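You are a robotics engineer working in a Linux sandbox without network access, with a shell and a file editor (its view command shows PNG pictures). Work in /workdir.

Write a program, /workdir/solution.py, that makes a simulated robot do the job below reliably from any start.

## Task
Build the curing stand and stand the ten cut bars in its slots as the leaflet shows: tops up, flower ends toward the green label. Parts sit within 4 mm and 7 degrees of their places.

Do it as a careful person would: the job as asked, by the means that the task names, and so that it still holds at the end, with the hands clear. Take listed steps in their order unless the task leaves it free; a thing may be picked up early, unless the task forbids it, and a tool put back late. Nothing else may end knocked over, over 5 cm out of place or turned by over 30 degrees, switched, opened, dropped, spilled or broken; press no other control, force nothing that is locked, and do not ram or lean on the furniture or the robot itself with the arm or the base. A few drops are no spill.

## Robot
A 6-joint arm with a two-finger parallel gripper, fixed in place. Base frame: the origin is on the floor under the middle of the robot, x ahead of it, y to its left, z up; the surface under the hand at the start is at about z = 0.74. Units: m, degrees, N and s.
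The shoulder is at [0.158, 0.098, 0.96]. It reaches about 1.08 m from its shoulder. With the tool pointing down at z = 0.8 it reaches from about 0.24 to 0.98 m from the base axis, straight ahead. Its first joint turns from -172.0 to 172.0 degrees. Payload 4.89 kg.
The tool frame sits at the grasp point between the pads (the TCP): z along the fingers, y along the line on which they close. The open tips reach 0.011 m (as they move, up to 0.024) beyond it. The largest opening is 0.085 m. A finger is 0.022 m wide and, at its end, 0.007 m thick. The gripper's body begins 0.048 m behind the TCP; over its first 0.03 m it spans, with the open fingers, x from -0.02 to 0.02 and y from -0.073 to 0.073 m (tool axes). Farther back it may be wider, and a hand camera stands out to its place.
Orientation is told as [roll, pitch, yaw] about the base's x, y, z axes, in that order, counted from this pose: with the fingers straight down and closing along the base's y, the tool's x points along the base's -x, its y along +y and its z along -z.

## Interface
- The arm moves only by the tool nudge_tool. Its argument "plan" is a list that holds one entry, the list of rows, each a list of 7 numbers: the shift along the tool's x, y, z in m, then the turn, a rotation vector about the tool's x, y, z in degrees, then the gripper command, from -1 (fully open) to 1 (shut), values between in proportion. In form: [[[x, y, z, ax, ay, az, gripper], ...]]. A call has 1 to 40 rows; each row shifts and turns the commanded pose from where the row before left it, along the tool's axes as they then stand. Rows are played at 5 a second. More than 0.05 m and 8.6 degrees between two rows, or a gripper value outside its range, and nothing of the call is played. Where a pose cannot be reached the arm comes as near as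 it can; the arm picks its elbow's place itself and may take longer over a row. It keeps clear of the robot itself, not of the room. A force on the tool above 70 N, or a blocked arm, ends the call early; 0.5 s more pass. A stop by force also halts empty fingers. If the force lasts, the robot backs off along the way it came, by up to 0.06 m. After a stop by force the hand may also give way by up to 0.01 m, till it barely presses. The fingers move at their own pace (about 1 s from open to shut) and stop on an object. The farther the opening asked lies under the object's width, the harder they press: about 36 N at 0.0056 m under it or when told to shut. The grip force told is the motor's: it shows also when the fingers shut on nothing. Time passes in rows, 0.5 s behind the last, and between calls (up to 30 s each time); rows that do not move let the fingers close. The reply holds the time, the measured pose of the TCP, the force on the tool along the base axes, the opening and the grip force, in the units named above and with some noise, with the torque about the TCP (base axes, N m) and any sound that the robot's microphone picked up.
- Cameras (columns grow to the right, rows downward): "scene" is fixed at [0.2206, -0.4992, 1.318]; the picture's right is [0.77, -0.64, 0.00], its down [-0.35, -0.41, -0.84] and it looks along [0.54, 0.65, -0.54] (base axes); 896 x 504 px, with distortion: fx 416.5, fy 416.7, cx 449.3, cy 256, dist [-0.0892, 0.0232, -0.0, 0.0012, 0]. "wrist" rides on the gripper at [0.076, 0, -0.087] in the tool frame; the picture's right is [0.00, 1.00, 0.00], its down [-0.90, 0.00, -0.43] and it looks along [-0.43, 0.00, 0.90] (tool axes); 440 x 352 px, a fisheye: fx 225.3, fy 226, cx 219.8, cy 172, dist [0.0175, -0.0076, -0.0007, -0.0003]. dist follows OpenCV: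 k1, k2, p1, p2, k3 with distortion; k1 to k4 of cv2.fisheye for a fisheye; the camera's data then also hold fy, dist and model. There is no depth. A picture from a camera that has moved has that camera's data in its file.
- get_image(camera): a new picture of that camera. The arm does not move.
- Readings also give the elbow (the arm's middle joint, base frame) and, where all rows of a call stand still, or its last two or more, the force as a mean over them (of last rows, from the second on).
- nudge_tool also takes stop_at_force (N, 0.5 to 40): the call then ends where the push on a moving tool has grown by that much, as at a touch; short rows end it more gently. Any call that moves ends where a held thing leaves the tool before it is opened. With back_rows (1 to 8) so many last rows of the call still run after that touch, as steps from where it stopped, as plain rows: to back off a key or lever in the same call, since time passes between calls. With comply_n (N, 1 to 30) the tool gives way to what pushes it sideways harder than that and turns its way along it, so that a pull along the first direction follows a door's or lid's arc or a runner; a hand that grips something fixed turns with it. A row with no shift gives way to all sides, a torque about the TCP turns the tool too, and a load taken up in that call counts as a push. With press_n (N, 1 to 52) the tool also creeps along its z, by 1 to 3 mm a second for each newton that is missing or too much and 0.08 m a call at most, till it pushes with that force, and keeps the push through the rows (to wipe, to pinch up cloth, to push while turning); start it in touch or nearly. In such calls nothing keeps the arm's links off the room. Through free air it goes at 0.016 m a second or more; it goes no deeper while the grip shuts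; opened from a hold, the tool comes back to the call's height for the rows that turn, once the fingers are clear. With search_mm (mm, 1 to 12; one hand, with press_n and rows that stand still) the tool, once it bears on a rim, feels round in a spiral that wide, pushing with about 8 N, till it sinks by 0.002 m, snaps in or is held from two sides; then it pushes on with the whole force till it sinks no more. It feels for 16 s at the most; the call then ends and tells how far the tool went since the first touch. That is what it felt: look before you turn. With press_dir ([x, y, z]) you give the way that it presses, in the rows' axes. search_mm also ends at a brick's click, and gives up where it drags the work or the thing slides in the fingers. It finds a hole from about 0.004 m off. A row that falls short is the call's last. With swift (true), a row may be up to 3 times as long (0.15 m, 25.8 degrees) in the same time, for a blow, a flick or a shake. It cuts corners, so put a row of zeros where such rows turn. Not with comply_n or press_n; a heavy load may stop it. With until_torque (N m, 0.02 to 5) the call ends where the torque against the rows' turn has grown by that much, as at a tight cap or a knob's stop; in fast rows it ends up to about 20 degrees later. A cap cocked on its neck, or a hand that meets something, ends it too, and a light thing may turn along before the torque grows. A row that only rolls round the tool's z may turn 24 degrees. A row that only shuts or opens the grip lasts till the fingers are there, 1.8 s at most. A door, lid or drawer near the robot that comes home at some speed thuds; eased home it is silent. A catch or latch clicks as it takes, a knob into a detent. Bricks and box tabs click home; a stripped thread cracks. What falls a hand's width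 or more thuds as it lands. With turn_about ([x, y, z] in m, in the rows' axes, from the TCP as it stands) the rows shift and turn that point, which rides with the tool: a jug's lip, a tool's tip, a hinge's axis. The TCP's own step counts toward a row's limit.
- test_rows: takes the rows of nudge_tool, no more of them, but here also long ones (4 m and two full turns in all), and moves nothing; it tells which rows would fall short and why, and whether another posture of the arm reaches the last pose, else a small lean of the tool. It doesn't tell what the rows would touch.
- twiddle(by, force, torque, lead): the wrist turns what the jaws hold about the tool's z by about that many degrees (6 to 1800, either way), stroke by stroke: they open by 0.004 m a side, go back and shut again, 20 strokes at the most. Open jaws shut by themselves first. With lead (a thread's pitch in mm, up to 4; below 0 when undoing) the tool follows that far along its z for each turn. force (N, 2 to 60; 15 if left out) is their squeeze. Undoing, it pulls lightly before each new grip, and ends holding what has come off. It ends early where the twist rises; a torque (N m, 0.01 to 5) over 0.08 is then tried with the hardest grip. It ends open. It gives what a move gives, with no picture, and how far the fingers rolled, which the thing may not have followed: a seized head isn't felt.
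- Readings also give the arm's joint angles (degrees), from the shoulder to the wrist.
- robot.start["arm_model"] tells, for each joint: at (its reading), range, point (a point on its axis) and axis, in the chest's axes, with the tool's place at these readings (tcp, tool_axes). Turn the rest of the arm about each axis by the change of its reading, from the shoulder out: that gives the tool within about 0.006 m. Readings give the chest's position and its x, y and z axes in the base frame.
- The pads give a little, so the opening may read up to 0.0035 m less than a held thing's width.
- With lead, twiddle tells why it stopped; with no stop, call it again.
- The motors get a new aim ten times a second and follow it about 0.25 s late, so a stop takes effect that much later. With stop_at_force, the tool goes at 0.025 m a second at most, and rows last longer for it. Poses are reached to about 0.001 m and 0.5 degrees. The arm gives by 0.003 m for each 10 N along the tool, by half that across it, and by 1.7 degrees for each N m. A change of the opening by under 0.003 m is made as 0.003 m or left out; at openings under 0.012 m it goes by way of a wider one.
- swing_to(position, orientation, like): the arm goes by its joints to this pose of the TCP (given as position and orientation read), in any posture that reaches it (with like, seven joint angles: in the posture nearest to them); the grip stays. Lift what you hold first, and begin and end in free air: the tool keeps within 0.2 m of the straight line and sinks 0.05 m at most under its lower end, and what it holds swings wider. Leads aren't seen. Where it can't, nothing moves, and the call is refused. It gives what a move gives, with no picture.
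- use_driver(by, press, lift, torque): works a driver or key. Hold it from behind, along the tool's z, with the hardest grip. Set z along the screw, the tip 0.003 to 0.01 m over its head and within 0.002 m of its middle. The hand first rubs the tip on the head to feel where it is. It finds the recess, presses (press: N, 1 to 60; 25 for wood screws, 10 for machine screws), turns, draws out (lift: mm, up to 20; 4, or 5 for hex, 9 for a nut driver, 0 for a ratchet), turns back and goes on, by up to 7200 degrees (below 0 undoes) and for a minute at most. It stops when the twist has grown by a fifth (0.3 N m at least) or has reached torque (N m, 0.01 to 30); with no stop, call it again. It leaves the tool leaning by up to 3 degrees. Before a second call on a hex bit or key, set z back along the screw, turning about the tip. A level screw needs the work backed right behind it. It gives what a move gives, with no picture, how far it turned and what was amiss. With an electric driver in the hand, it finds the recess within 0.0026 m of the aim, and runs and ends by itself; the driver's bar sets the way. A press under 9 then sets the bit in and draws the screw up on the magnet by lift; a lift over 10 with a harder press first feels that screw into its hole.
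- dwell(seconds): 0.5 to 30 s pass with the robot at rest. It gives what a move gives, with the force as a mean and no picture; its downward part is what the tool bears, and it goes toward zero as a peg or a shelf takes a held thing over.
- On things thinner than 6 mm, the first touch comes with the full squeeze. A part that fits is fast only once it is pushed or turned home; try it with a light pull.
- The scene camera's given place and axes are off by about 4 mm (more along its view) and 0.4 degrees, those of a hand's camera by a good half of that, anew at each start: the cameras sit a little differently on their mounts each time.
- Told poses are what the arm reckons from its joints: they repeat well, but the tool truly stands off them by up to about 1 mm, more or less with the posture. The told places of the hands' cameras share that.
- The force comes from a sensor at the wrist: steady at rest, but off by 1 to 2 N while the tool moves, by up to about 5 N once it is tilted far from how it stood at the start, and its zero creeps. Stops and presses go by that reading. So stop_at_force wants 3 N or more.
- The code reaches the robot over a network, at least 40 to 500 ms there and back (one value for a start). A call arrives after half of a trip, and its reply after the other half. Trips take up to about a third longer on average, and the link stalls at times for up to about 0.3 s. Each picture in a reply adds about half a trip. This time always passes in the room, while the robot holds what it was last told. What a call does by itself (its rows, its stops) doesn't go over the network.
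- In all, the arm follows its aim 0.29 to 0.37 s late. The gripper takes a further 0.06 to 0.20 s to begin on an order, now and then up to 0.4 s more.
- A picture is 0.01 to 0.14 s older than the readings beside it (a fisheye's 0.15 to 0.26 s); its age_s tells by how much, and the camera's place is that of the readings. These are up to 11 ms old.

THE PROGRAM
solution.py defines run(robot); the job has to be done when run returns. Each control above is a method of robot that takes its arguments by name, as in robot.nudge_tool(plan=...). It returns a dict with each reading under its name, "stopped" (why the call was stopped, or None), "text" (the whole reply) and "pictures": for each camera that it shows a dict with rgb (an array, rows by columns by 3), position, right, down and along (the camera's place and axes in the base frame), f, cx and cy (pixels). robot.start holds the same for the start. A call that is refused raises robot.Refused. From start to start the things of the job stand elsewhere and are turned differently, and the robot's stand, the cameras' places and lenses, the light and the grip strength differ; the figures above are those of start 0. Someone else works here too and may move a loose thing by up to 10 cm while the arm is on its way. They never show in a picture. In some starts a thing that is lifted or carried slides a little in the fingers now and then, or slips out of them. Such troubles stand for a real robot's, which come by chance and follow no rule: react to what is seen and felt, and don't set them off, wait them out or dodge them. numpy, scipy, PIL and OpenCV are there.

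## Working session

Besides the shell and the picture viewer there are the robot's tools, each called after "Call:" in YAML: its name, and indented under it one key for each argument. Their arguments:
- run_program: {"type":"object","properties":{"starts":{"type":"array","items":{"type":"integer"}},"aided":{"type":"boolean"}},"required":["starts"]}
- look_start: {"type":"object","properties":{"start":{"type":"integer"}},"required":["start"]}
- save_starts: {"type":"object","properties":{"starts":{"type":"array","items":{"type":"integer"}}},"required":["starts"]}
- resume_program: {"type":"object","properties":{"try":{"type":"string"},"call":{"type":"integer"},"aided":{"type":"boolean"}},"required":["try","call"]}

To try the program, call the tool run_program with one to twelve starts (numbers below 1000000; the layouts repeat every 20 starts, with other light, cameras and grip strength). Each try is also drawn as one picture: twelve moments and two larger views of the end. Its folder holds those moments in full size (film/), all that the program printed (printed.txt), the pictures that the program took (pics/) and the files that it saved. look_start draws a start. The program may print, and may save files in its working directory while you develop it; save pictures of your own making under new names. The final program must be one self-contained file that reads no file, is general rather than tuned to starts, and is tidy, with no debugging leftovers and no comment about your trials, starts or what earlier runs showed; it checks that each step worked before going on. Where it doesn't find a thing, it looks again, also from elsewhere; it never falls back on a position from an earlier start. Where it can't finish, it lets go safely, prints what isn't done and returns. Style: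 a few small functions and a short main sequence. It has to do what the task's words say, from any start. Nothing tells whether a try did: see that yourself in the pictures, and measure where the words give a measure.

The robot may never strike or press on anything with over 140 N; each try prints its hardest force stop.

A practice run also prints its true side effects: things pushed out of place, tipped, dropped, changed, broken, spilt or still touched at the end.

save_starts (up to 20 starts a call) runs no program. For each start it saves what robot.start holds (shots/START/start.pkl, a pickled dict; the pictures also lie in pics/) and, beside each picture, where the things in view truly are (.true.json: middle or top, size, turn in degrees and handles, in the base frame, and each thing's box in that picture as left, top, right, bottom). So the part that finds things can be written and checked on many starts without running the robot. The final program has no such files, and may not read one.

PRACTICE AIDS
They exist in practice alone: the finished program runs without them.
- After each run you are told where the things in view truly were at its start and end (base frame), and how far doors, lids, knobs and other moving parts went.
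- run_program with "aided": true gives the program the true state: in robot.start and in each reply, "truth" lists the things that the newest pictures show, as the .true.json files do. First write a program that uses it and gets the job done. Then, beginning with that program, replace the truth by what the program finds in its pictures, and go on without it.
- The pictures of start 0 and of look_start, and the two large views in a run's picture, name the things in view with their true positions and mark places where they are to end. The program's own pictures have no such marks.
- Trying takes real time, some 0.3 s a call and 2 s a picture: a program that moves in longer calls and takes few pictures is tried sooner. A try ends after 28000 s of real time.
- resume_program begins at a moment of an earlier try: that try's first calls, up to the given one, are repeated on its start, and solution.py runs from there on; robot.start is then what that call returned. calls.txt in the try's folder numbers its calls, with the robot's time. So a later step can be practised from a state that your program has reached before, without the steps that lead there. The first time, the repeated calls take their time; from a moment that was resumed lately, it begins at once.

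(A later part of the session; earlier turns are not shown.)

```bash
cd /workdir && cat src/c_vision.py
```

```text
# ---------------------------------------------------------------- seeing

# One row for each colour: softmax weights on all pair products of 1 and the colour features.
COLOUR_WEIGHTS = np.array([
@@W@@], np.float32)
# The least chance of each colour where the glare is over its limit.
BLOWN_OUT, GLARE_LIMIT = np.float32([[0.5, 0.45, 0.7, 0.5, 0, 0, 0.9], [0.9, 0.9, 0.9, 0.3, 1, 1, 0.9]])


def colour_features(rgb):
    """Redness, yellowness, brightness and glare of each pixel."""
    smooth = cv2.GaussianBlur(rgb.astype(np.float32), (0, 0), 0.7)
    r, g, b = np.moveaxis(np.log(smooth + 6), -1, 0)
    glare = np.clip((smooth - 243) / 11, 0, 1).mean(-1)
    return np.stack([r - g, g - b, g - np.percentile(g[:200], 75), glare], -1)


def mat_tint(images):
    """The colour cast, read off the table's mat, which is the least red thing in view."""
    pixels = np.concatenate([colour_features(rgb)[:200].reshape(-1, 4) for rgb in images])
    pixels = pixels[(pixels[:, 2] > -0.8) & (pixels[:, 3] == 0)]
    return np.median(pixels[pixels[:, 0] < np.percentile(pixels[:, 0], 10) + 0.025], axis=0) * np.float32([1, 1, 0, 0])


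def colour_maps(rgb, tint):
    """For each colour a map that runs from -1 (surely not) to 1 (surely so)."""
    features = np.dstack([np.ones(rgb.shape[:2], np.float32), colour_features(rgb) - tint])
    first, second = np.triu_indices(5)
    chances = softmax(features[..., first] * features[..., second] @ COLOUR_WEIGHTS.T, axis=-1)
    chances = np.maximum(chances, BLOWN_OUT * (features[..., 4:] > GLARE_LIMIT))
    return np.array([cv2.GaussianBlur(2 * chance - 1, (0, 0), 0.8) for chance in np.moveaxis(chances, -1, 0)])


class Lens:
    """The wrist camera's fisheye, its colour cast and its error of mounting."""

    def __init__(self, picture):
        self.focal, self.centre = np.float32([picture["f"], picture["fy"]]), np.float32([picture["cx"], picture["cy"]])
        self.bend = np.float32([*picture["dist"][::-1], 1])
        self.height, self.width = picture["rgb"].shape[:2]
        self.mount, self.tint = np.eye(4), None
        flat = (mesh(range(0, self.height, 2), range(0, self.width, 2))[:, ::-1] + 0.5 - self.centre) / self.focal
        angle = radius = np.linalg.norm(flat, axis=1, keepdims=True)
        for _ in range(6):
            angle = radius / np.polyval(self.bend, angle ** 2)
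        self.rays = np.float32(np.c_[flat / radius * np.sin(angle), np.cos(angle)])
        inside = (radius < 1.04).reshape(self.height // 2, -1)
        self.inside = np.pad(inside[2:-2, 2:-2], 2).ravel()

    def project(self, points):
        radius = np.sqrt(points[..., :1] ** 2 + points[..., 1:2] ** 2) + 1e-9
        angle = np.arctan2(radius, points[..., 2:])
        return points[..., :2] * (angle * np.polyval(self.bend, angle ** 2) / radius) * self.focal + self.centre

    def trace(self, pose, boxes):
        """The distance along each ray to boxes that have this pose in the camera's frame."""
        depth = np.full(len(self.rays), 9, np.float32)
        eye, axes = inverse(pose)[:3, 3], np.float32(pose[:3, :3])
        for corners in np.float32(boxes - eye):
            middle = corners.mean(0)
            slack = middle @ middle - ((corners[1] - middle) ** 2).sum()
            near = np.flatnonzero(self.rays @ (axes @ middle) > (np.sqrt(slack) if slack > 0 else -9))
            low, high = corners[..., None] / (axes.T @ self.rays[near].T + 1e-9)
            enter, leave = np.minimum(low, high).max(0), np.maximum(low, high).min(0)
            depth[near] = np.minimum(depth[near], np.where((0 < enter) & (enter < leave), enter, 9))
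        return depth


class View:
    """One picture, with what is known to stand in front of the thing looked for."""

    def __init__(self, lens, picture, hand, opening):
        self.lens, self.rgb = lens, picture["rgb"]
        self.told = frame(picture["position"], np.array([picture[axis] for axis in ("right", "down", "along")]).T)
        fingers, body = hand_boxes(opening)
        self.hand = lens.inside * lens.trace(inverse(self.camera) @ hand, np.r_[fingers, body[:3]] + box(*[0.001] * 3))
        self.traces = {}

    @property
    def camera(self):
        return self.told @ self.lens.mount

    def maps(self):
        return np.concatenate(colour_maps(self.rgb, self.lens.tint))

    def focus(self, kind, others):
        """Hide what the others cover, and count little what shows another thing of the same kind."""
        self.depth, self.worth = self.hand, np.ones_like(self.hand)
        for other in others:
            key = other.pose.tobytes() + self.lens.mount.tobytes()
            if key not in self.traces:
                self.traces[key] = self.lens.trace(inverse(self.camera) @ other.pose, other.kind.boxes)
            self.depth = np.minimum(self.depth, self.traces[key])
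            if other.kind is kind:
                self.worth[self.traces[key] < 9] = 0.25

    def locate(self, points):
        """Pixels, their worth (0 where hidden) and the distances of points in the camera's frame."""
        pixels = np.clip(self.lens.project(points), 0, np.float32([self.lens.width - 1, self.lens.height - 1]))
        cell = (pixels / 2 + 0.25).astype(np.int32)
        cell = cell[..., 1] * (self.lens.width // 2) + cell[..., 0]
        distance = np.sqrt(np.einsum("...i,...i", points, points))
        return pixels, self.worth[cell] * (distance < self.depth[cell] + 0.002), distance

    def compare(self, poses, skin):
        """Pixel counts for a skin at each pose: agreeing less disagreeing, in sight, and in all."""
        poses = np.float32(inverse(self.camera) @ poses)
        pixels, worth, distance = self.locate(carry(poses, skin[:, :3]))
        eyes = -np.einsum("kij,ki->kj", poses[:, :3, :3], poses[:, :3, 3])
        facing = np.maximum(eyes @ skin[:, 3:6].T - (skin[:, :3] * skin[:, 3:6]).sum(1), 0)
        pixels[..., 1] += skin[:, 6] * self.lens.height
        area = facing * self.lens.focal.prod() / (distance * distance * distance)
        match = cv2.remap(self.maps, np.float32(pixels), None, cv2.INTER_LINEAR)
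        return (match * worth * area).sum(1), (worth * area).sum(1), area.sum(1) + 1e-6

    def vote(self, points, colour):
        """How surely each point shows the colour: 0 where it is hidden."""
        pixels, worth, _ = self.locate(np.float32(carry(inverse(self.camera), points)))
        u, v = np.moveaxis(np.rint(pixels).astype(int), -1, 0)
        return np.clip(self.maps[v + colour * self.lens.height, u], -np.ceil(worth), worth)

    def edges(self, plate, reach):
        """Seek a plate's edges within reach pixels: their model points, pixels and normals, and how many should show."""
        pose, model = inverse(self.camera) @ plate.pose, plate.kind.edges
        points = carry(pose, model[:, :3])
        pixels, worth, distance = self.locate(points)
        tangent = self.lens.project(carry(pose, model[:, :3] + 1e-4 * np.cross(Z, model[:, 3:]))) - self.lens.project(points)
        normals = unit(tangent)[:, ::-1] * (-1, 1)
        offsets = np.arange(-reach - 1, reach + 1.01, 0.1)
        lines = np.float32(pixels[:, None] + offsets[:, None] * normals[:, None])
        light = cv2.remap(cv2.GaussianBlur(np.float32(self.rgb[..., 0]), (0, 0), 0.7), lines, None, cv2.INTER_CUBIC)
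        drop = light[:, :-20] - light[:, 20:]
        best = drop.argmax(1)
        sight = unit(inverse(pose)[:3, 3] - model[:, :3])
        rays = model[:, None, :3] + np.linspace(0.002, 0.028, 14)[:, None] * sight[:, None]
        shown = (worth > 0) & (sight[:, 2] > 0.5) & (box_distance(rays, plate.kind.boxes).min(1) > 0.0008)
        found = shown & (drop.max(1) > 0.06 * light.max(1)) & (best > 0) & (best < drop.shape[1] - 1)
        return model[found, :3], lines[found, best[found] + 10], normals[found], shown.sum()


def box_distance(points, boxes):
    gaps = [np.abs(points - corners.mean(0)) - (corners[1] - corners[0]) / 2 for corners in boxes]
    return np.min([np.linalg.norm(np.maximum(gap, 0), axis=-1) + np.minimum(gap.max(-1), 0) for gap in gaps], axis=0)


def evidence(kind, poses, views, samples=None):
    return np.stack([view.compare(poses, kind.skin[:samples]) for view in views], axis=1)


def judge(kind, pose, views):
    """Agreement from -1 to 1, how many whole views' worth is in sight, and how many views vouch for the pose."""
    net, shown, whole = evidence(kind, pose[None], views)[..., 0]
    return net.sum() / max(shown.sum(), 1), (shown / whole).sum(), (net > 0.12 * whole).sum()


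def climb(score, poses, spread, rounds, tries):
    """Improve each pose by random steps that shrink to a sixth of the spread."""
    for size in np.geomspace(1, 1 / 6, rounds):
        steps = RANDOM.normal(size=(len(poses), tries // 2, 6)) * spread * size
        steps = np.concatenate([steps, -steps], axis=1)
        values = score((poses[:, None] @ twist(steps)).reshape(-1, 4, 4)).reshape(len(poses), -1)
        poses = poses @ twist(np.take_along_axis(steps, np.argsort(-values)[:, :tries // 5, None], 1).mean(1))
    return poses


def spread_of(kind, distance, freedom):
    return distance * freedom * np.r_[1, 1, 3 if kind is POST else 1, [1.5 / kind.radius] * 3]


def fit(kind, pose, views, freedom=FREE, stiffness=0.0):
    """Refine a pose by colours; stiffness holds it back where the views say little."""
    pixels = evidence(kind, pose[None], views)[2].sum()

    def score(poses):
        distance, angle = apart(poses, pose)
        return evidence(kind, poses, views)[0].sum(0) - stiffness * pixels * np.hypot(distance / 0.001, angle / 2)

    return climb(score, pose[None], spread_of(kind, 0.002, freedom), 16, 30)[0]


def texture(rgb):
    """Fine detail, free of shading and of contrast."""
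    light = np.log(np.float32(rgb).mean(-1) + 8)
    detail = cv2.GaussianBlur(light, (0, 0), 0.8) - cv2.GaussianBlur(light, (0, 0), 2)
    return detail / np.sqrt(cv2.GaussianBlur(detail ** 2, (0, 0), 3) + 0.001)


def track(kind, pose, before, after, freedom):
    """Follow a held thing from one view to a later one, in the camera's frame; a mere pixel's drift is ignored."""
    lens = before.lens
    depth = lens.trace(pose, kind.boxes - box(0.002, 0.002, 0))
    points = carry(inverse(pose), RANDOM.permutation((lens.rays * depth[:, None])[depth < before.hand])[:900])
    if len(points) < 30:
        return pose

    def pixels(poses):
        return np.float32(lens.project(carry(poses, points)))

    pattern, image = unit(cv2.remap(texture(before.rgb), pixels(pose[None]), None, cv2.INTER_LINEAR))[0], texture(after.rgb)

    def score(poses):
        distance, angle = apart(poses, pose)
        doubt = 0.02 * np.hypot(distance / 0.001, angle) ** 0.5 + 0.004 * angle
        return unit(cv2.remap(image, pixels(poses), None, cv2.INTER_LINEAR)) @ pattern - doubt

    poses = pose @ twist(RANDOM.uniform(-1, 1, (12000, 6)) * RANDOM.random((12000, 1)) ** 0.3 * np.repeat([0.045, 0.3], 3) * freedom)
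    poses = climb(score, np.r_[[pose], poses[np.argsort(-score(poses))[:8]]], spread_of(kind, 0.001, freedom), 20, 20)
    best = poses[score(poses).argmax()]
    return best if np.linalg.norm((pixels(best) - pixels(pose)).mean(0)) > 2 else pose


def guesses(kind, views, spot, reach, freedom, count=6000):
    """Random poses that put the kind's telling colour where the views agree on seeing it."""
    points = RANDOM.uniform((-reach, -reach, 0), (reach, reach, 0.23), (120000, 3)) + (*spot[:2], TABLE)
    votes = np.array([view.vote(points, kind.colour) for view in views])
    weights = np.maximum(np.minimum(votes, 2 * votes).sum(0) - 0.9, 0).astype(float) ** 2
    weights *= (points[:, 0] > 0.33) & (np.hypot(points[:, 0], points[:, 1]) < {LEAFLET: 2, POST: 1.16}.get(kind, 1.03))
    if not weights.any():
        return np.zeros((0, 4, 4))
    seeds = RANDOM.choice(points, count, p=weights / weights.sum())
    if freedom is LEVEL:
        poses = turn("z", RANDOM.uniform(-50, 50, count))
    else:
        tilts = RANDOM.normal(size=(count, 6)) * (0, 0, 0, 1, 1, 0) * RANDOM.choice([0, 0, 0.5], (count, 1))
        poses = turn("z", RANDOM.uniform(-180, 180, count)) @ twist(tilts) @ RANDOM.choice(kind.rests, count)
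    marks = RANDOM.choice(kind.skin[kind.skin[:, 6] == kind.colour, :3], (count, 1))
    poses[:, :3, 3] = seeds - carry(poses, marks)[:, 0]
    if freedom is LEVEL:
        poses[:, 2, 3] = TABLE + (kind is DECK) * RANDOM.choice([0, 0, DECK_HEIGHT], count)
    return poses


def search(kind, views, others, spot, reach, freedom):
    """The pose near a spot that the views support best and that no other thing takes up."""
    core = kind.boxes[0].mean(0) + mesh(*[(-0.25, 0, 0.25)] * 3) * np.ptp(kind.boxes[0], axis=0)
    poses = guesses(kind, views, spot, reach, freedom)
    for keep, samples, step in ((60, 120, 0.12), (8, 400, 0.06), (1, None, 0.03)):
        poses = poses[clearance(carry(poses, core), 0, others) > 0]
        poses = poses[clearance(carry(poses, kind.shell[::1 + len(poses) // 400]), 0, others) < 0.008 + 0.1 * step]
        if not len(poses):
            return None

        def score(poses):
            net, _, whole = evidence(kind, poses, views, samples)
            return (net / whole).sum(0)

        poses = climb(score, poses[np.argsort(-score(poses))[:keep]], spread_of(kind, step * kind.radius, freedom), 8, 16)
    return poses[0]


def align(plates, views, freedom=LEVEL, calibrate=False):
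    """Fit plates, and the camera's mount if asked, to edges. Gives the share of edges that then match."""
    lens, starts = views[0].lens, [plate.pose for plate in plates]
    mount, scale = lens.mount, np.array([FREE * calibrate] + [freedom] * len(plates)) * np.repeat([0.001, 0.005], 3)

    def misfit(values, edges):
        changes = twist(values.reshape(-1, 6) * scale)
        lens.mount = mount @ changes[0]
        for plate, start, change in zip(plates, starts, changes[1:]):
            plate.pose = start @ change
        return np.concatenate([((lens.project(carry(inverse(view.camera) @ plate.pose, points)) - pixels) * normals).sum(1)
                               for view, plate, points, pixels, normals, _ in edges] + [0.2 * values])

    values = np.zeros(scale.size)
    for reach in (7, 4, 2):
        edges = [(view, plate, *view.edges(plate, reach)) for view in views for plate in plates]
        values = least_squares(misfit, values, loss="cauchy", f_scale=reach / 5, args=(edges,), max_nfev=30).x
        matched = (np.abs(misfit(values, edges)[:-values.size]) < 1).sum()
    shown = sum(edge[-1] for edge in edges)
    return (matched + 0.35 * max(30 - shown, 0)) / max(shown, 30)


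def clearance(points, radii, things):
    """The least gap between spheres and the table or the things, for each set of spheres."""
    gaps = points[..., 2] - TABLE
    (x, y, z), margin = np.moveaxis(points, -1, 0).copy(), np.max(radii) + 0.02
    for thing in things:
        corners = carry(thing.pose, thing.kind.corners)
        low, high = corners.min(0) - margin, corners.max(0) + margin
        near = (low[0] < x) & (x < high[0]) & (low[1] < y) & (y < high[1]) & (z < high[2])
        gaps[near] = np.minimum(gaps[near], box_distance(carry(inverse(thing.pose), points[near]), thing.kind.boxes))
    return (gaps - radii).min(-1)
```

```bash
cd /workdir && cat src/d_plan.py
```

```text
# ---------------------------------------------------------------- planning

HOVER, POISE = 0.06, 0.04
LIFTS = (0, 0.015, 0.035, 0.06, 0.09, 0.125, 0.165, 0.21, 0.26)
Grip = collections.namedtuple("Grip", "width opening grasps costs")
Plan = collections.namedtuple("Plan", "cost grip start grasp goal")


@functools.cache
def hand_spheres(opening):
    fingers, body = hand_boxes(opening)
    fingers, body = shell(fingers, 0.012), shell(body, 0.022)
    return np.r_[fingers, body], np.r_[np.full(len(fingers), 0.001), np.full(len(body), 0.005)]


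def cargo(kind, grasp, hand):
    """A held part's points in the tool's frame, also as they would be after sliding down a little."""
    points = carry(inverse(grasp), kind.shell)
    return np.r_[points, points - (0.006 if kind is DECK else 0.018) * hand[2, :3]]


def room(poses, opening, things, load=None, spare=0.0):
    """The gap that hand, arm and load keep to everything at each pose; negative where it is out of reach."""
    points, radii = hand_spheres(opening)
    if load is not None:
        points, radii = np.r_[points, load], np.r_[radii, np.full(len(load), 0.004)]
    reached, links = posture(poses, spare)
    gaps = np.where(reached, clearance(links, 0.066, things), -1)
    todo = np.flatnonzero(gaps > 0)
    for part in np.array_split(todo, len(todo) // 200 + 1):
        gaps[part] = clearance(carry(poses[part], points), radii, things)
    return gaps


def route(start, goal, opening, things, load=None):
    """The lowest clear way between two poses, as waypoints, or None. An empty hand may leave at a slant."""
    def exits(pose, slant):
        poses = frame(np.outer(LIFTS, unit(Z + slant * np.cross(pose[:3, 1], Z)))) @ pose
        gaps = room(poses, opening, things, load)
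        return poses[(gaps > 0.006) & (np.minimum.accumulate(gaps) > min(gaps[0], 0) - 0.003)]

    ends = exits(goal, 0)
    for slant in (0, -0.5, 0.5, -2, 2) if load is None else (0,):
        arches = itertools.product(exits(start, slant), ends, (0, 0.05, 0.12))
        for a, b, arch in sorted(arches, key=lambda way: way[0][2, 3] + way[1][2, 3] + 3 * way[2])[:120]:
            way = between(a, b, 0.012)
            top = frame((-arch / 2, 0, arch)) @ way[len(way) // 2]
            if arch:
                way = np.r_[between(a, top, 0.012), between(top, b, 0.012)]
            if all(room(part, opening, things, load).min() > 0.006 for part in (way[::5], way)):
                return [a, top, b, goal] if arch else [a, b, goal]
    return None


def make_grip(kind, width, opening, bites, turns):
    """Tool poses, in a thing's frame, that have the pads on one of the bites and the hand clear of the thing."""
    grasps = (frame(bites)[:, None] @ turns @ frame((0, 0, 0.012 - tip_reach(width)))).reshape(-1, 4, 4)
    costs = 10 * np.repeat(np.linalg.norm(bites, axis=1), len(turns))
    clear = box_distance(carry(grasps, hand_spheres(opening)[0]), kind.boxes).min(1) > 0.0025
    clear |= kind is DECK
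    return Grip(width, opening, grasps[clear], costs[clear])


@functools.cache
def grips(kind):
    """The ways to hold a kind of part, and the turns that leave it looking the same."""
    def all_round(step):
        return turn("zy", [0, 180], range(0, 360, step))

    if kind is DECK:
        return [make_grip(kind, 0.062, 0.078, [(0, 0, 0.024)], turn("y", [180, 172]))], turn("z", [0, 180])
    if kind is POST:
        bites = [mesh(0, 0, (0.024, 0.042))] + [mesh((-depth, depth), 0, (0, 0.02, 0.036, 0.05)) for depth in (0.007, 0.01, 0.0135)]
        return ([make_grip(kind, 0.016, opening, some, turn("y", range(90, 271, 15)))
                 for some in bites for opening in (0.032, 0.022)], turn("xz", [0, 180], range(0, 360, 15)))
    faces = [(x, 0, z) for x in (-0.021, 0.021) for z in (0.013, -0.005, -0.022)] + [(0, 0, 0.02), (0, 0, -0.022)]
    depths = (-0.009, -0.004, 0.004, 0.009)
    ends, crest, shoulders = mesh(0, depths, (0.012, -0.005, -0.022)), mesh(-0.003, depths, -0.001), mesh((-0.029, 0.029), depths, -0.005)
    return ([make_grip(kind, 0.025, opening, faces, all_round(5)) for opening in (0.04, 0.032)]
            + [make_grip(kind, 0.078, WIDEST, ends, turn("z", 90) @ all_round(10)),
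               make_grip(kind, 0.074, WIDEST, crest, turn("x", 90) @ all_round(10)),
               make_grip(kind, 0.067, WIDEST, shoulders, turn("x", 90) @ all_round(10))], np.eye(4)[None])


def release_opening(grip):
    return min(grip.width + 0.008, grip.opening)


def backed(poses, distance):
    """Tool poses moved upward, but not along the line on which the fingers close."""
    closing = poses[..., :3, 1]
    return frame(distance * unit(1.001 * Z - closing * closing[..., 2:])) @ poses


def strain(poses, width, opening, things, lifts):
    """How awkward it is to come down to each pose and work the fingers there; infinite where it can't be done."""
    flat = poses.reshape(-1, 4, 4)
    gaps = np.full(len(flat), 0.005)
    for lift, fingers in [(0, opening), (0, width)] + [(lift, opening) for lift in lifts]:
        clear = gaps > 0
        gaps[clear] = np.minimum(gaps[clear], room(backed(flat[clear], lift), fingers, things, spare=0.008))
    cost = 1 + flat[:, 2, 2] + np.abs(flat[:, 2, 1]) + (last_joint(flat) / 3) ** 2 + 300 * (0.005 - gaps)
    return np.where(gaps > 0, cost, np.inf).reshape(poses.shape[:-2])


def plans(thing, goals, things, variety):
    """Ways to take a thing and set it down at one of the goals in a single grasp, easy ones first."""
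    all_grips, twins = grips(thing.kind)
    starts, ends = thing.pose @ twins, (goals[:, None] @ twins).reshape(-1, 4, 4)
    for grip in all_grips:
        taking = strain(starts @ grip.grasps[:, None], grip.width, grip.opening, things, (HOVER / 2, HOVER))
        taking += grip.costs[:, None] + variety * RANDOM.random(taking.shape)
        usable = np.flatnonzero(np.isfinite(taking.min(1)))
        usable = usable[::1 + len(usable) * len(ends) // 6000]
        setting = strain(ends @ grip.grasps[usable, None], grip.width, release_opening(grip), things, (POISE,))
        found = [Plan(taking[i].min() + costs.min(), grip, starts[taking[i].argmin()], grip.grasps[i], ends[costs.argmin()])
                 for i, costs in zip(usable, setting) if np.isfinite(costs.min())]
        yield from sorted(found, key=lambda plan: plan.cost)[:12:2]
```

```bash
cd /workdir && cat -n src/e_main.py
```

```text
     1	
     2	
     3	# ---------------------------------------------------------------- the workplace
     4	
     5	TABLE_MIDDLE = (0.7, 0)
     6	
     7	
     8	def is_at(thing, goal):
     9	    offset = inverse(goal) @ thing.pose
    10	    if thing.kind is POST:
    11	        return np.linalg.norm(offset[:3, 3]) < 0.006 and abs(offset[2, 2]) > 0.993
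    12	    if thing.kind is DECK:
    13	        return np.linalg.norm(offset[:3, 3]) < 0.005 and min(abs(offset[0, 0]), offset[2, 2]) > 0.999
    14	    return np.linalg.norm(offset[:3, 3]) < 0.005 and offset[0, 0] > 0.993 and offset[2, 2] > 0.98
    15	
    16	
    17	def shift(things, plate, pose):
    18	    """Move things along with a plate that is now seen at this pose."""
    19	    change = pose @ inverse(plate.pose)
    20	    for thing in things:
    21	        thing.pose = change @ thing.pose
    22	
    23	
    24	def label_contrast(pose, views):
    25	    """How much greener the middle of the base's -x side is than its ends, weighted by how well it is seen."""
    26	    side, contrast = mesh(-0.056, np.linspace(-0.135, 0.135, 55), 0.009), 0
    27	    for view in views:
    28	        pixels, worth, distance = view.locate(np.float32(carry(inverse(view.camera) @ pose, side)))
    29	        weights = worth * max(-0.056 - (inverse(pose) @ view.camera)[0, 3], 0) / distance ** 3 + 1e-9
    30	        redness = cv2.remap(colour_features(view.rgb), pixels[None], None, cv2.INTER_LINEAR)[0, :, 0]
    31	        contrast += weights * (redness - np.average(redness, weights=weights)) @ (np.abs(side[:, 1]) > 0.08)
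    32	    return contrast
    33	
    34	
    35	def read_table(views, things):
    36	    """Walls to keep the arm off the room on both sides of the table, and points well inside its bare mat."""
    37	    xs, ys = np.linspace(0.25, 0.95, 71), np.linspace(-0.85, 0.85, 171)
    38	    grid = mesh(xs, ys, TABLE).reshape(len(xs), len(ys), 3)
    39	    covered = clearance(grid[:, :, None] + 0.01 * Z, 0, things) < 0.009
    40	    mat = cv2.medianBlur(np.uint8(covered | (sum(view.vote(grid, MAT) for view in views) > 0.5)), 3)
    41	    along, across = np.cumsum(mat.mean(1) - 0.3), np.cumsum(mat.mean(0) - 0.3)
    42	    front, right, left = xs[along.argmin()], ys[across.argmin()], ys[across.argmax()]
    43	    walls = [Thing(WALL, frame((x, y, TABLE))) for x, y in ((front - 0.4, left + 0.05), (front + 0.35, right - 0.08))]
    44	    spots = grid[::2, ::2][cv2.erode(mat, np.ones((11, 11)))[::2, ::2] > 0]
    45	    return walls, spots[np.hypot(spots[:, 0], spots[:, 1]) < 0.82]
    46	
    47	
    48	class Bench:
    49	    """The arm, and what is known of the things on the table."""
    50	
    51	    def __init__(self, robot):
    52	        self.robot, self.arm, self.lens = robot, Arm(robot), Lens(robot.start["pictures"]["wrist"])
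    53	        self.things = [Thing(kind) for kind in [BASE, DECK, LEAFLET] + [BOARD] * 2 + [POST] * 4 + [BAR] * 10]
    54	        self.base, self.deck = self.things[:2]
    55	        self.spots, self.walls, self.roofed = None, [], []
    56	
    57	    def known(self, *but):
    58	        return [thing for thing in self.things + self.walls if thing.pose is not None and thing not in but]
    59	
    60	    def missing(self, kind=None):
    61	        return [thing for thing in self.things if thing.pose is None and kind in (thing.kind, None)]
    62	
    63	    def steps(self):
    64	        """The leaflet's steps in their order: what goes where."""
    65	        level = top = raised(self.base.pose, DECK_HEIGHT)
    66	        if self.deck.pose is not None and is_at(self.deck, level):
    67	            top = min(self.deck.pose @ turn("z", [0, 180]), key=lambda pose: apart(pose, level)[1])
    68	        return [("lower bars", BAR, self.base.pose @ frame(SLOTS + (BASE_PLATE + 0.038) * Z)),
    69	                ("posts", POST, self.base.pose @ frame(HOLES + (BASE_PLATE + POST_SHAFT / 2) * Z)),
    70	                ("upper deck", DECK, level[None]),
    71	                ("upper bars", BAR, top @ frame(SLOTS + (DECK_PLATE + 0.038) * Z))]
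    72	
    73	    def seated(self):
    74	        steps = self.steps() if self.base.pose is not None else []
    75	        return [thing for _, kind, goals in steps for thing in self.known()
    76	                if thing.kind is kind and any(is_at(thing, goal) for goal in goals)]
    77	
    78	    def open_steps(self):
    79	        if self.base.pose is None:
    80	            raise Trouble("the stand's base is not in sight")
    81	        steps = [(name, kind, [goal for goal in goals if not any(is_at(t, goal) for t in self.known() if t.kind is kind)])
    82	                 for name, kind, goals in self.steps()]
    83	        return [step for step in steps if step[2]]
    84	
    85	    def travel(self, goal, held=None, grasp=None):
    86	        load = cargo(held.kind, grasp, self.arm.aim) if held else None
    87	        way = route(self.arm.aim, goal, round(self.arm.width, 3) if held else self.arm.opening, self.known(held), load)
    88	        if way is None:
    89	            raise Trouble("there is no clear way")
    90	        self.arm.move(*way, step=0.025 if held else 0.04)
    91	
    92	    def look(self):
    93	        picture = self.robot.get_image(camera="wrist")["pictures"]["wrist"]
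    94	        return View(self.lens, picture, self.arm.pose, min(self.arm.width, WIDEST))
    95	
    96	    def look_from(self, stations):
    97	        """One view from each station, taken at the first of its poses that the hand can get to."""
    98	        views = []
    99	        for poses in stations[::-1 if apart(stations[-1][0], self.arm.pose) < apart(stations[0][0], self.arm.pose) else 1]:
   100	            for pose in poses[room(poses, WIDEST, self.known(), spare=0.008) > 0.015][:1]:
   101	                if route(self.arm.aim, pose, self.arm.opening, self.known()):
   102	                    self.travel(pose)
   103	                    self.arm.grip(WIDEST)
   104	                    views.append(self.look())
   105	        if len(views) < 2:
   106	            raise Trouble("the hand can't get to where it would see")
   107	        return views
   108	
   109	    def overview(self, swing=0):
   110	        """Views of the whole table from high above."""
   111	        stations = ((0.6, -0.3, 0), (0.72, -0.36, 80), (0.72, -0.04, 80), (0.58, 0, 0), (0.6, 0.32, 0), (0.72, 0.35, -80))
   112	        back = frame(np.outer([0, -0.04, -0.08, -0.12], X))
   113	        return self.look_from([back @ frame((x, y, TABLE + 0.34)) @ turn("z", yaw + swing) @ DOWN for x, y, yaw in stations])
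   114	
   115	    def orbit(self, spot, swing=0):
   116	        """Close views of a spot from four sides."""
   117	        tall = self.deck.pose is not None and np.linalg.norm(self.deck.pose[:2, 3] - spot[:2]) < 0.24
   118	        level = self.deck.pose[2, 3] if tall else TABLE
   119	        facing = frame((*spot[:2], level + 0.03)) @ turn("z", np.degrees(np.arctan2(spot[1], spot[0])) - 12 + swing)
   120	        poses = np.array([frame((0.04 - height * np.tan(np.radians(lean + 20)), 0, height)) @ turn("y", -lean) @ DOWN
   121	                          for lean in (12, 0, -12, -24) for height in (0.17, 0.22, 0.28)])
   122	        pulls = frame(np.outer([0, -0.04, -0.08, -0.14, -0.21, -0.28], facing[:3, 0]))[:, None]
   123	        return self.look_from([(pulls @ facing @ turn("z", yaw) @ poses).reshape(-1, 4, 4) for yaw in (-100, -10, 70, 150)])
   124	
   125	    def focus(self, views, thing):
   126	        for view in views:
   127	            view.focus(thing.kind, self.known(thing))
   128	
   129	    def refit(self, thing, views):
   130	        """Fit a thing to the views, and forget its place unless they show it there."""
   131	        others = self.known(thing)
   132	        if thing.kind.edges is not None:
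   133	            tilted, match = Thing(thing.kind, thing.pose), align([thing], views)
   134	            if thing.pose[2, 3] > TABLE + 0.001 and (better := align([tilted], views, FREE)) > match + 0.1:
   135	                thing.pose, match = tilted.pose, better
   136	            there = match > 0.4
   137	        else:
   138	            pose = fit(thing.kind, thing.pose, views, thing.kind.freedom, 0.001)
   139	            if thing.kind is POST:
   140	                underside = carry(pose, np.outer(np.linspace(-0.5, 0.5, 21), POST_SHAFT * Z)) - 0.008 * np.hypot(*pose[:2, 2]) * Z
   141	                pose = raised(pose, -min(clearance(underside, 0, others), 0.004))
   142	            agreement, _, witnesses = judge(thing.kind, pose, views)
   143	            if thing in self.seated() and agreement < judge(thing.kind, thing.pose, views)[0] + 0.025:
   144	                pose, witnesses = thing.pose, 2
   145	            thing.pose = pose
   146	            there = agreement > 0.15 and witnesses >= 2 and clearance(carry(pose, thing.kind.shell), 0, others) < 0.012
   147	        if not there:
   148	            thing.pose = None
   149	        return there
   150	
   151	    def find(self, thing, views, spot, reach, freedom):
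   152	        self.focus(views, thing)
   153	        thing.pose = search(thing.kind, views, self.known(thing), spot, reach, freedom)
   154	        return thing.pose is not None
   155	
   156	    def find_missing(self, views, spot, *searches):
   157	        for kind, freedom in searches:
   158	            for thing in self.missing(kind):
   159	                if not (self.find(thing, views, spot, 0.17, freedom) and self.refit(thing, views)):
   160	                    break
   161	
   162	    def survey(self, spot, swing=0):
   163	        """Look round a spot: check on what should be there, and find what is missing."""
   164	        views = self.orbit(spot, swing)
   165	        self.find_missing(views, spot, (DECK, LEVEL), (DECK, FREE))
   166	        if self.deck.pose is not None:
   167	            seated = self.seated()
   168	            self.roofed = [t for t in seated + [self.base] if self.deck in seated and t.pose[2, 3] < TABLE + 0.1]
   169	        for thing in self.known(*self.roofed)[::-1]:
   170	            if np.linalg.norm(thing.pose[:2, 3] - spot[:2]) < 0.19 and thing.kind not in (LEAFLET, WALL):
   171	                self.focus(views, thing)
   172	                if judge(thing.kind, thing.pose, views)[1] > 0.8:
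   173	                    self.refit(thing, views)
   174	        self.find_missing(views, spot, (BASE, LEVEL), (BOARD, LEVEL), (DECK, LEVEL), (BAR, FREE), (POST, FREE))
   175	        if self.roofed and self.deck.pose is not None and abs(self.deck.pose[2, 3] - TABLE - DECK_HEIGHT) < 0.003:
   176	            offset = inverse(self.base.pose) @ self.deck.pose
   177	            level = twist(np.r_[offset[:2, 3], 0, 0, 0, np.arctan(offset[1, 0] / offset[0, 0])])
   178	            shift(self.roofed, self.base, self.base.pose @ level)
   179	
   180	    def take_stock(self, spots, swing=0):
   181	        """Survey the spots, then wherever the overview hints at a missing thing."""
   182	        for spot in spots:
   183	            self.survey(spot, swing)
   184	        views, fruitless = self.missing() and self.overview(swing), 0
   185	        while self.missing() and fruitless < 3:
   186	            wanted = self.missing()
   187	            hint = Thing(wanted[fruitless % len(wanted)].kind)
   188	            if self.find(hint, views, TABLE_MIDDLE, 0.6, hint.kind.freedom):
   189	                with contextlib.suppress(Trouble):
   190	                    self.survey(hint.pose[:3, 3], swing - 25 * fruitless)
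   191	            fruitless += len(self.missing()) >= len(wanted)
   192	
   193	    def calibrate(self, views):
   194	        """Tell the base from the deck by its height, and its front by the label; fit the camera's mount to both."""
   195	        for poses in itertools.permutations([self.base.pose, self.deck.pose]):
   196	            self.lens.mount, self.base.pose, self.deck.pose = np.eye(4), *poses
   197	            for view in views:
   198	                view.focus(BASE, [])
   199	            if align([self.base, self.deck], views, calibrate=True) > 0.75:
   200	                self.focus(views, self.base)
   201	                self.base.pose = max(self.base.pose @ turn("z", [0, 180]), key=lambda pose: label_contrast(pose, views))
   202	                return
   203	        raise Trouble("the plates do not match their models")
   204	
   205	    def first_look(self, swing=0):
   206	        """Find the large things and the table's edges, calibrate, and find the rest."""
   207	        views = self.overview(swing)
   208	        self.lens.mount, self.lens.tint = np.eye(4), mat_tint([view.rgb for view in views])
   209	        for thing in self.known():
   210	            thing.pose = None
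   211	        for thing in self.things[:5]:
   212	            area = (self.base.pose[:3, 3] + 0.3 * X, 0.35) if thing.kind is LEAFLET else (TABLE_MIDDLE, 0.55)
   213	            if not self.find(thing, views, *area, LEVEL):
   214	                raise Trouble(f"the {thing.kind.name} is not in sight")
   215	        self.focus(views, Thing(WALL))
   216	        self.walls, spots = read_table(views, self.known())
   217	        self.calibrate(views + self.orbit((self.base.pose + self.deck.pose)[:3, 3] / 2, swing))
   218	        self.spots = spots
   219	        self.take_stock(sorted((board.pose[:3, 3] for board in self.things[3:5]), key=lambda spot: -spot[1]))
   220	
   221	
   222	# ---------------------------------------------------------------- choosing the next move
   223	
   224	WAITING = {BAR: [np.eye(4), turn("y", [90, -90]), turn("x", [90, -90])], POST: [turn("y", 90)], DECK: [np.eye(4)]}
   225	
   226	
   227	def rest_places(bench, thing, rests):
   228	    """Roomy places nearby where a part can wait, lying in one of these ways with its top toward the robot."""
   229	    on_board = mesh(np.linspace(-0.07, 0.02, 5), np.linspace(-0.09, 0.09, 9), BOARD_PLATE)
   230	    spots = np.concatenate([bench.spots] + [carry(board.pose, on_board) for board in bench.known() if board.kind is BOARD])
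   231	    others, radius = bench.known(thing), 0.07 + 0.01 * thing.waits
   232	    crowding = (np.minimum(clearance(spots[:, None] + radius * Z, radius, others), 0)
   233	                + 5 * np.minimum(clearance(spots[:, None] + mesh(*[(-0.04, 0, 0.04)] * 2, 0.005), 0.005, others), 0))
   234	    order = np.argsort(np.linalg.norm(spots - thing.pose[:3, 3], axis=1) - 12 * crowding)
   235	    poses = (turn("z", range(0, 360, 15))[:, None] @ rests).reshape(-1, 4, 4)
   236	    poses[:, 2, 3] = -carry(poses, thing.kind.shell)[..., 2].min(1)
   237	    for spot in spots[order[[0, 3, 10, 25, 50, 89]]]:
   238	        yield frame(spot) @ poses[poses[:, :3, 2] @ unit(spot * (1, 1, 0)) < 0.01]
   239	
   240	
   241	def gap(thing, other):
   242	    return box_distance(carry(inverse(other.pose) @ thing.pose, thing.kind.shell), other.kind.boxes).min()
   243	
   244	
   245	def candidates(bench, kind):
   246	    """The parts worth moving: one that has gone astray or else the next one due, then the others by how near it they are."""
   247	    def stray(thing):
   248	        footprints = np.abs(carry(inverse([plate.pose for plate in plates]) @ thing.pose, thing.kind.shell))
   249	        return thing.fallen or thing.kind is not DECK and (footprints < (0.055, 0.14, 1)).all(-1).any()
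   250	
   251	    def order(thing):
   252	        x, y, _ = (inverse(bench.base.pose) @ thing.pose)[:3, 3]
   253	        return not stray(thing), np.hypot(x, y) + 0.4 * (y > 0.2)
   254	
   255	    plates, seated = [thing for thing in bench.known() if thing.kind in (BASE, DECK)], bench.seated()
   256	    movable = [t for t in bench.known(*bench.roofed) if t.kind in (BAR, POST) or t.kind is DECK and t not in seated]
   257	    loose = sorted((thing for thing in movable if thing not in seated and (thing.kind is kind or stray(thing))), key=order)
   258	    blockers = [thing for thing in movable if loose and thing not in loose and thing.waits < 2 and gap(loose[0], thing) < 0.06]
   259	    return loose[:1] + sorted(loose[1:] + blockers, key=lambda thing: gap(loose[0], thing))
   260	
   261	
   262	def destinations(bench, thing, goals):
   263	    """Sets of places to try for a part, each with the plate that it belongs to: the goals first, then places to wait."""
   264	    for goal in sorted(goals, key=lambda goal: abs(goal[1, 3] - thing.pose[1, 3]) - goal[0, 3], reverse=thing.kind is BAR):
   265	        yield goal[None], bench.deck if goal[2, 3] > TABLE + 0.13 else bench.base
   266	    for rests in WAITING[thing.kind] if thing.waits < 6 else ():
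   267	        for places in rest_places(bench, thing, rests):
   268	            yield places, None
   269	
   270	
   271	def plan_transfer(bench, thing, goals, variety):
   272	    """The first plan for a part that has clear routes, and the plate on which it ends; or None."""
   273	    others = bench.known(thing)
   274	    for ends, plate in destinations(bench, thing, goals):
   275	        strays = bench.known(thing, plate, bench.base, *bench.seated()) if plate else others
   276	        ends = ends[clearance(carry(raised(ends, 0.006), thing.kind.shell), 0.004, strays) > 0]
   277	        for plan in plans(thing, ends, others, variety) if len(ends) else ():
   278	            start, end = plan.start @ plan.grasp, raised(plan.goal @ plan.grasp, POISE)
   279	            load, opening = cargo(thing.kind, plan.grasp, start), min(bench.arm.opening, plan.grip.opening)
   280	            if route(start, end, plan.grip.width, others, load) and route(bench.arm.aim, backed(start, HOVER), opening, bench.known()):
   281	                return plan, plate
   282	    return None
   283	
   284	
   285	def plan_shove(bench, post):
   286	    """Tool poses that push a lying post by one end toward the open, with the back of a finger; or None."""
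   287	    others, strokes = bench.known(post), []
   288	    for end, side, slant in itertools.product((1, -1), (1, -1), (0.6, 0.3, 0.15, 0)):
   289	        tip, ahead = carry(post.pose, 0.064 * end * Z)[0], unit(-end * post.pose[:3, 2] * (1, 1, 0))
   290	        aside = side * np.cross(Z, ahead)
   291	        points = tip + 0.007 * aside - 0.002 * Z + [-0.021 * ahead, -0.006 * ahead, 0.05 * (ahead + slant * aside)]
   292	        hands = frame(axes=np.c_[np.cross(ahead, Z), ahead, Z]) @ turn("zxy", [0, 180], [0, 20, -20], [0, 15, -15]) @ DOWN
   293	        gain = 2 * slant + 150 * clearance((tip + 0.17 * ahead + 0.025 * Z)[None], 0.03, others)
   294	        strokes += [(frame(points) @ hand @ frame(-tip_reach(NEARLY_SHUT) * Z), gain) for hand in hands]
   295	    ways, gains = map(np.array, zip(*strokes))
   296	    costs = strain(ways, NEARLY_SHUT, NEARLY_SHUT, others, (HOVER / 2, HOVER)).max(1) - gains
   297	    return ways[costs.argmin()] if np.isfinite(costs.min()) else None
   298	
   299	
   300	# ---------------------------------------------------------------- handling
   301	
   302	NUDGES = 0.0025 * np.array(sorted(mesh(range(-3, 4), range(-2, 3), 0), key=lambda step: np.hypot(step[0], 1.6 * step[1]))[:19])
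   303	
   304	
   305	def pick(bench, thing, plan):
   306	    """Check that a part is still there, take it, and give the tool's pose in the part's frame."""
   307	    arm, name = bench.arm, thing.kind.name
   308	    arm.grip(min(arm.opening, plan.grip.opening))
   309	    bench.travel(backed(plan.start @ plan.grasp, HOVER))
   310	    arm.grip(plan.grip.opening)
   311	    views, seen = [bench.look()], Thing(thing.kind, plan.start)
   312	    bench.focus(views, thing)
   313	    if thing.kind is DECK:
   314	        there = align([seen], views) > 0.5
   315	    else:
   316	        seen.pose = fit(thing.kind, plan.start, views, FREE, 0.01)
   317	        there = judge(thing.kind, seen.pose, views)[0] > 0.1
   318	    if not there or apart(seen.pose, plan.start)[0] > 0.004:
   319	        raise Trouble(f"the {name} is not where it was")
   320	    pose = (seen.pose if thing.kind is DECK else plan.start) @ plan.grasp
   321	    if arm.move(pose, step=0.005, touch=6) and arm.pose[2, 3] > pose[2, 3] + 0.003:
   322	        raise Trouble(f"the fingers met something on the way to the {name}")
   323	    reached = (plan.grasp @ inverse(pose) @ arm.pose)[:3, 3]
   324	    arm.grip(0)
   325	    if not -0.005 < arm.width - plan.grip.width < 0.003:
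   326	        raise Trouble(f"the fingers did not close on the {name}")
   327	    return frame(reached * (1 - np.abs(plan.grasp[:3, 1])), plan.grasp[:3, :3])
   328	
   329	
   330	def aim_again(bench, thing, goal, grasp, before, plate):
   331	    """Look whether the part has slid in the fingers or the plate has moved; give the goal and grasp as they now are."""
   332	    view, closing = bench.look(), np.abs(grasp[:3, 1])
   333	    hand = inverse(view.camera) @ bench.arm.pose
   334	    thing.pose = view.camera @ track(thing.kind, hand @ inverse(grasp), before, view, np.r_[1 - closing, closing])
   335	    if thing.kind is POST:
   336	        bench.focus([view], thing)
   337	        thing.pose = bench.arm.pose @ inverse(grasp)
   338	        slid, turned = (fit(POST, thing.pose, [view], np.array([0, 0, 1, 0, free, 0]), 0.002) for free in (0, 1))
   339	        thing.pose = turned if apart(turned, thing.pose)[1] > 8 else slid
   340	    if plate and thing.kind is not DECK:
   341	        bench.focus([view], plate)
   342	        seen, place_on_plate = Thing(plate.kind, plate.pose), inverse(plate.pose) @ goal
   343	        match = align([seen], [view])
   344	        if match < 0.25:
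   345	            raise Trouble(f"the {plate.kind.name} is not where it was")
   346	        if match > 0.8:
   347	            shift(bench.seated() + [bench.base], plate, seen.pose)
   348	            goal = plate.pose @ place_on_plate
   349	    return goal, inverse(thing.pose) @ bench.arm.pose
   350	
   351	
   352	def lower(arm, thing, goal, grasp, nudges):
   353	    """Lower the held part, with each nudge in turn, till it is felt to rest at its full depth."""
   354	    for nudge in nudges:
   355	        seat = goal @ frame(nudge) @ grasp
   356	        arm.move(raised(seat, 0.021), step=0.01)
   357	        arm.move(raised(seat, -0.008), step=0.0025, touch=5)
   358	        if arm.pose[2, 3] < seat[2, 3] + (0.004 if thing.kind is DECK else 0.006):
   359	            thing.pose = goal
   360	            return
   361	    raise Trouble(f"the {thing.kind.name} does not go down")
   362	
   363	
   364	def place(bench, thing, plan, grasp, plate):
   365	    """Carry the held part to its goal and seat it; put it back if that fails."""
   366	    before = bench.look()
   367	    try:
   368	        bench.travel(raised(plan.goal @ grasp, POISE), thing, grasp)
   369	        lower(bench.arm, thing, *aim_again(bench, thing, plan.goal, grasp, before, plate), NUDGES if plate else NUDGES[:1])
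   370	    except Trouble:
   371	        if bench.arm.holding():
   372	            bench.travel(raised(plan.start @ grasp, POISE), thing, grasp)
   373	            tries = 9 if thing.kind is POST and plan.start[2, 2] > 0.99 else 1
   374	            lower(bench.arm, thing, *aim_again(bench, thing, plan.start, grasp, before, None), NUDGES[:tries])
   375	        raise
   376	
   377	
   378	def let_go(arm, opening):
   379	    arm.grip(opening)
   380	    ways = frame(np.outer([0.055, 0.04, 0.02, 0], Z)) @ arm.aim
   381	    arm.move(ways[np.argmax(posture(ways, 0.004)[0])], step=0.015)
   382	
   383	
   384	def transfer(bench, thing, plan, plate):
   385	    """Pick and place a part. If that fails, leave it resting on something and forget where it is."""
   386	    arm = bench.arm
   387	    try:
   388	        place(bench, thing, plan, pick(bench, thing, plan), plate)
   389	    except Trouble:
   390	        thing.pose, thing.fallen = None, True
   391	        if arm.holding():
   392	            with contextlib.suppress(Trouble):
   393	                arm.move(raised(arm.aim, TABLE - arm.aim[2, 3]), step=0.003, touch=4)
   394	        let_go(arm, max(plan.grip.opening, round(min(arm.width + 0.004, WIDEST), 3)))
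   395	        raise
   396	    thing.waits, thing.fallen = thing.waits + (not plate), False
   397	    let_go(arm, release_opening(plan.grip))
   398	
   399	
   400	def shove(bench, post, way):
   401	    post.waits += 1
   402	    bench.arm.grip(NEARLY_SHUT)
   403	    bench.travel(raised(way[0], HOVER))
   404	    bench.arm.move(*way, step=0.002, touch=5)
   405	    post.pose = None
   406	    let_go(bench.arm, NEARLY_SHUT)
   407	    bench.take_stock([way[-1, :3, 3]])
   408	
   409	
   410	def advance(bench, setbacks):
   411	    """Make the next move toward the first open step, and inspect the stand when that step is complete."""
   412	    _, kind, goals = bench.open_steps()[0]
   413	    for thing in candidates(bench, kind):
   414	        due = thing.kind is kind and thing not in bench.seated()
   415	        if found := plan_transfer(bench, thing, goals if due else [], 0.3 * setbacks):
   416	            transfer(bench, thing, *found)
   417	            if len(goals) == 1 and thing in bench.seated():
   418	                bench.take_stock([bench.base.pose[:3, 3]])
   419	            return
   420	        if thing.kind is POST and abs(thing.pose[2, 2]) < 0.5 and thing.waits < 4 and (way := plan_shove(bench, thing)) is not None:
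   421	            return shove(bench, thing, way)
   422	    raise Trouble(f"no {kind.name} can be taken")
   423	
   424	
   425	def run(robot):
   426	    bench, setbacks, undone = Bench(robot), 0, ["everything"]
   427	    for _ in range(60):
   428	        try:
   429	            if bench.spots is None:
   430	                bench.first_look(-10 * setbacks)
   431	            elif setbacks:
   432	                bench.take_stock([bench.arm.pose[:3, 3]], 10 - 10 * setbacks)
   433	            undone = [f"{name} ({len(goals)} missing)" for name, _, goals in bench.open_steps()]
   434	            if not undone:
   435	                break
   436	            advance(bench, setbacks)
   437	            setbacks = 0
   438	        except Trouble as trouble:
   439	            print(f"Looking again: {trouble}")
   440	            setbacks += 1
   441	            if setbacks == 6:
   442	                break
   443	    print("Not done: " + ", ".join(undone) if undone else "The stand is built and holds all ten bars.")
```

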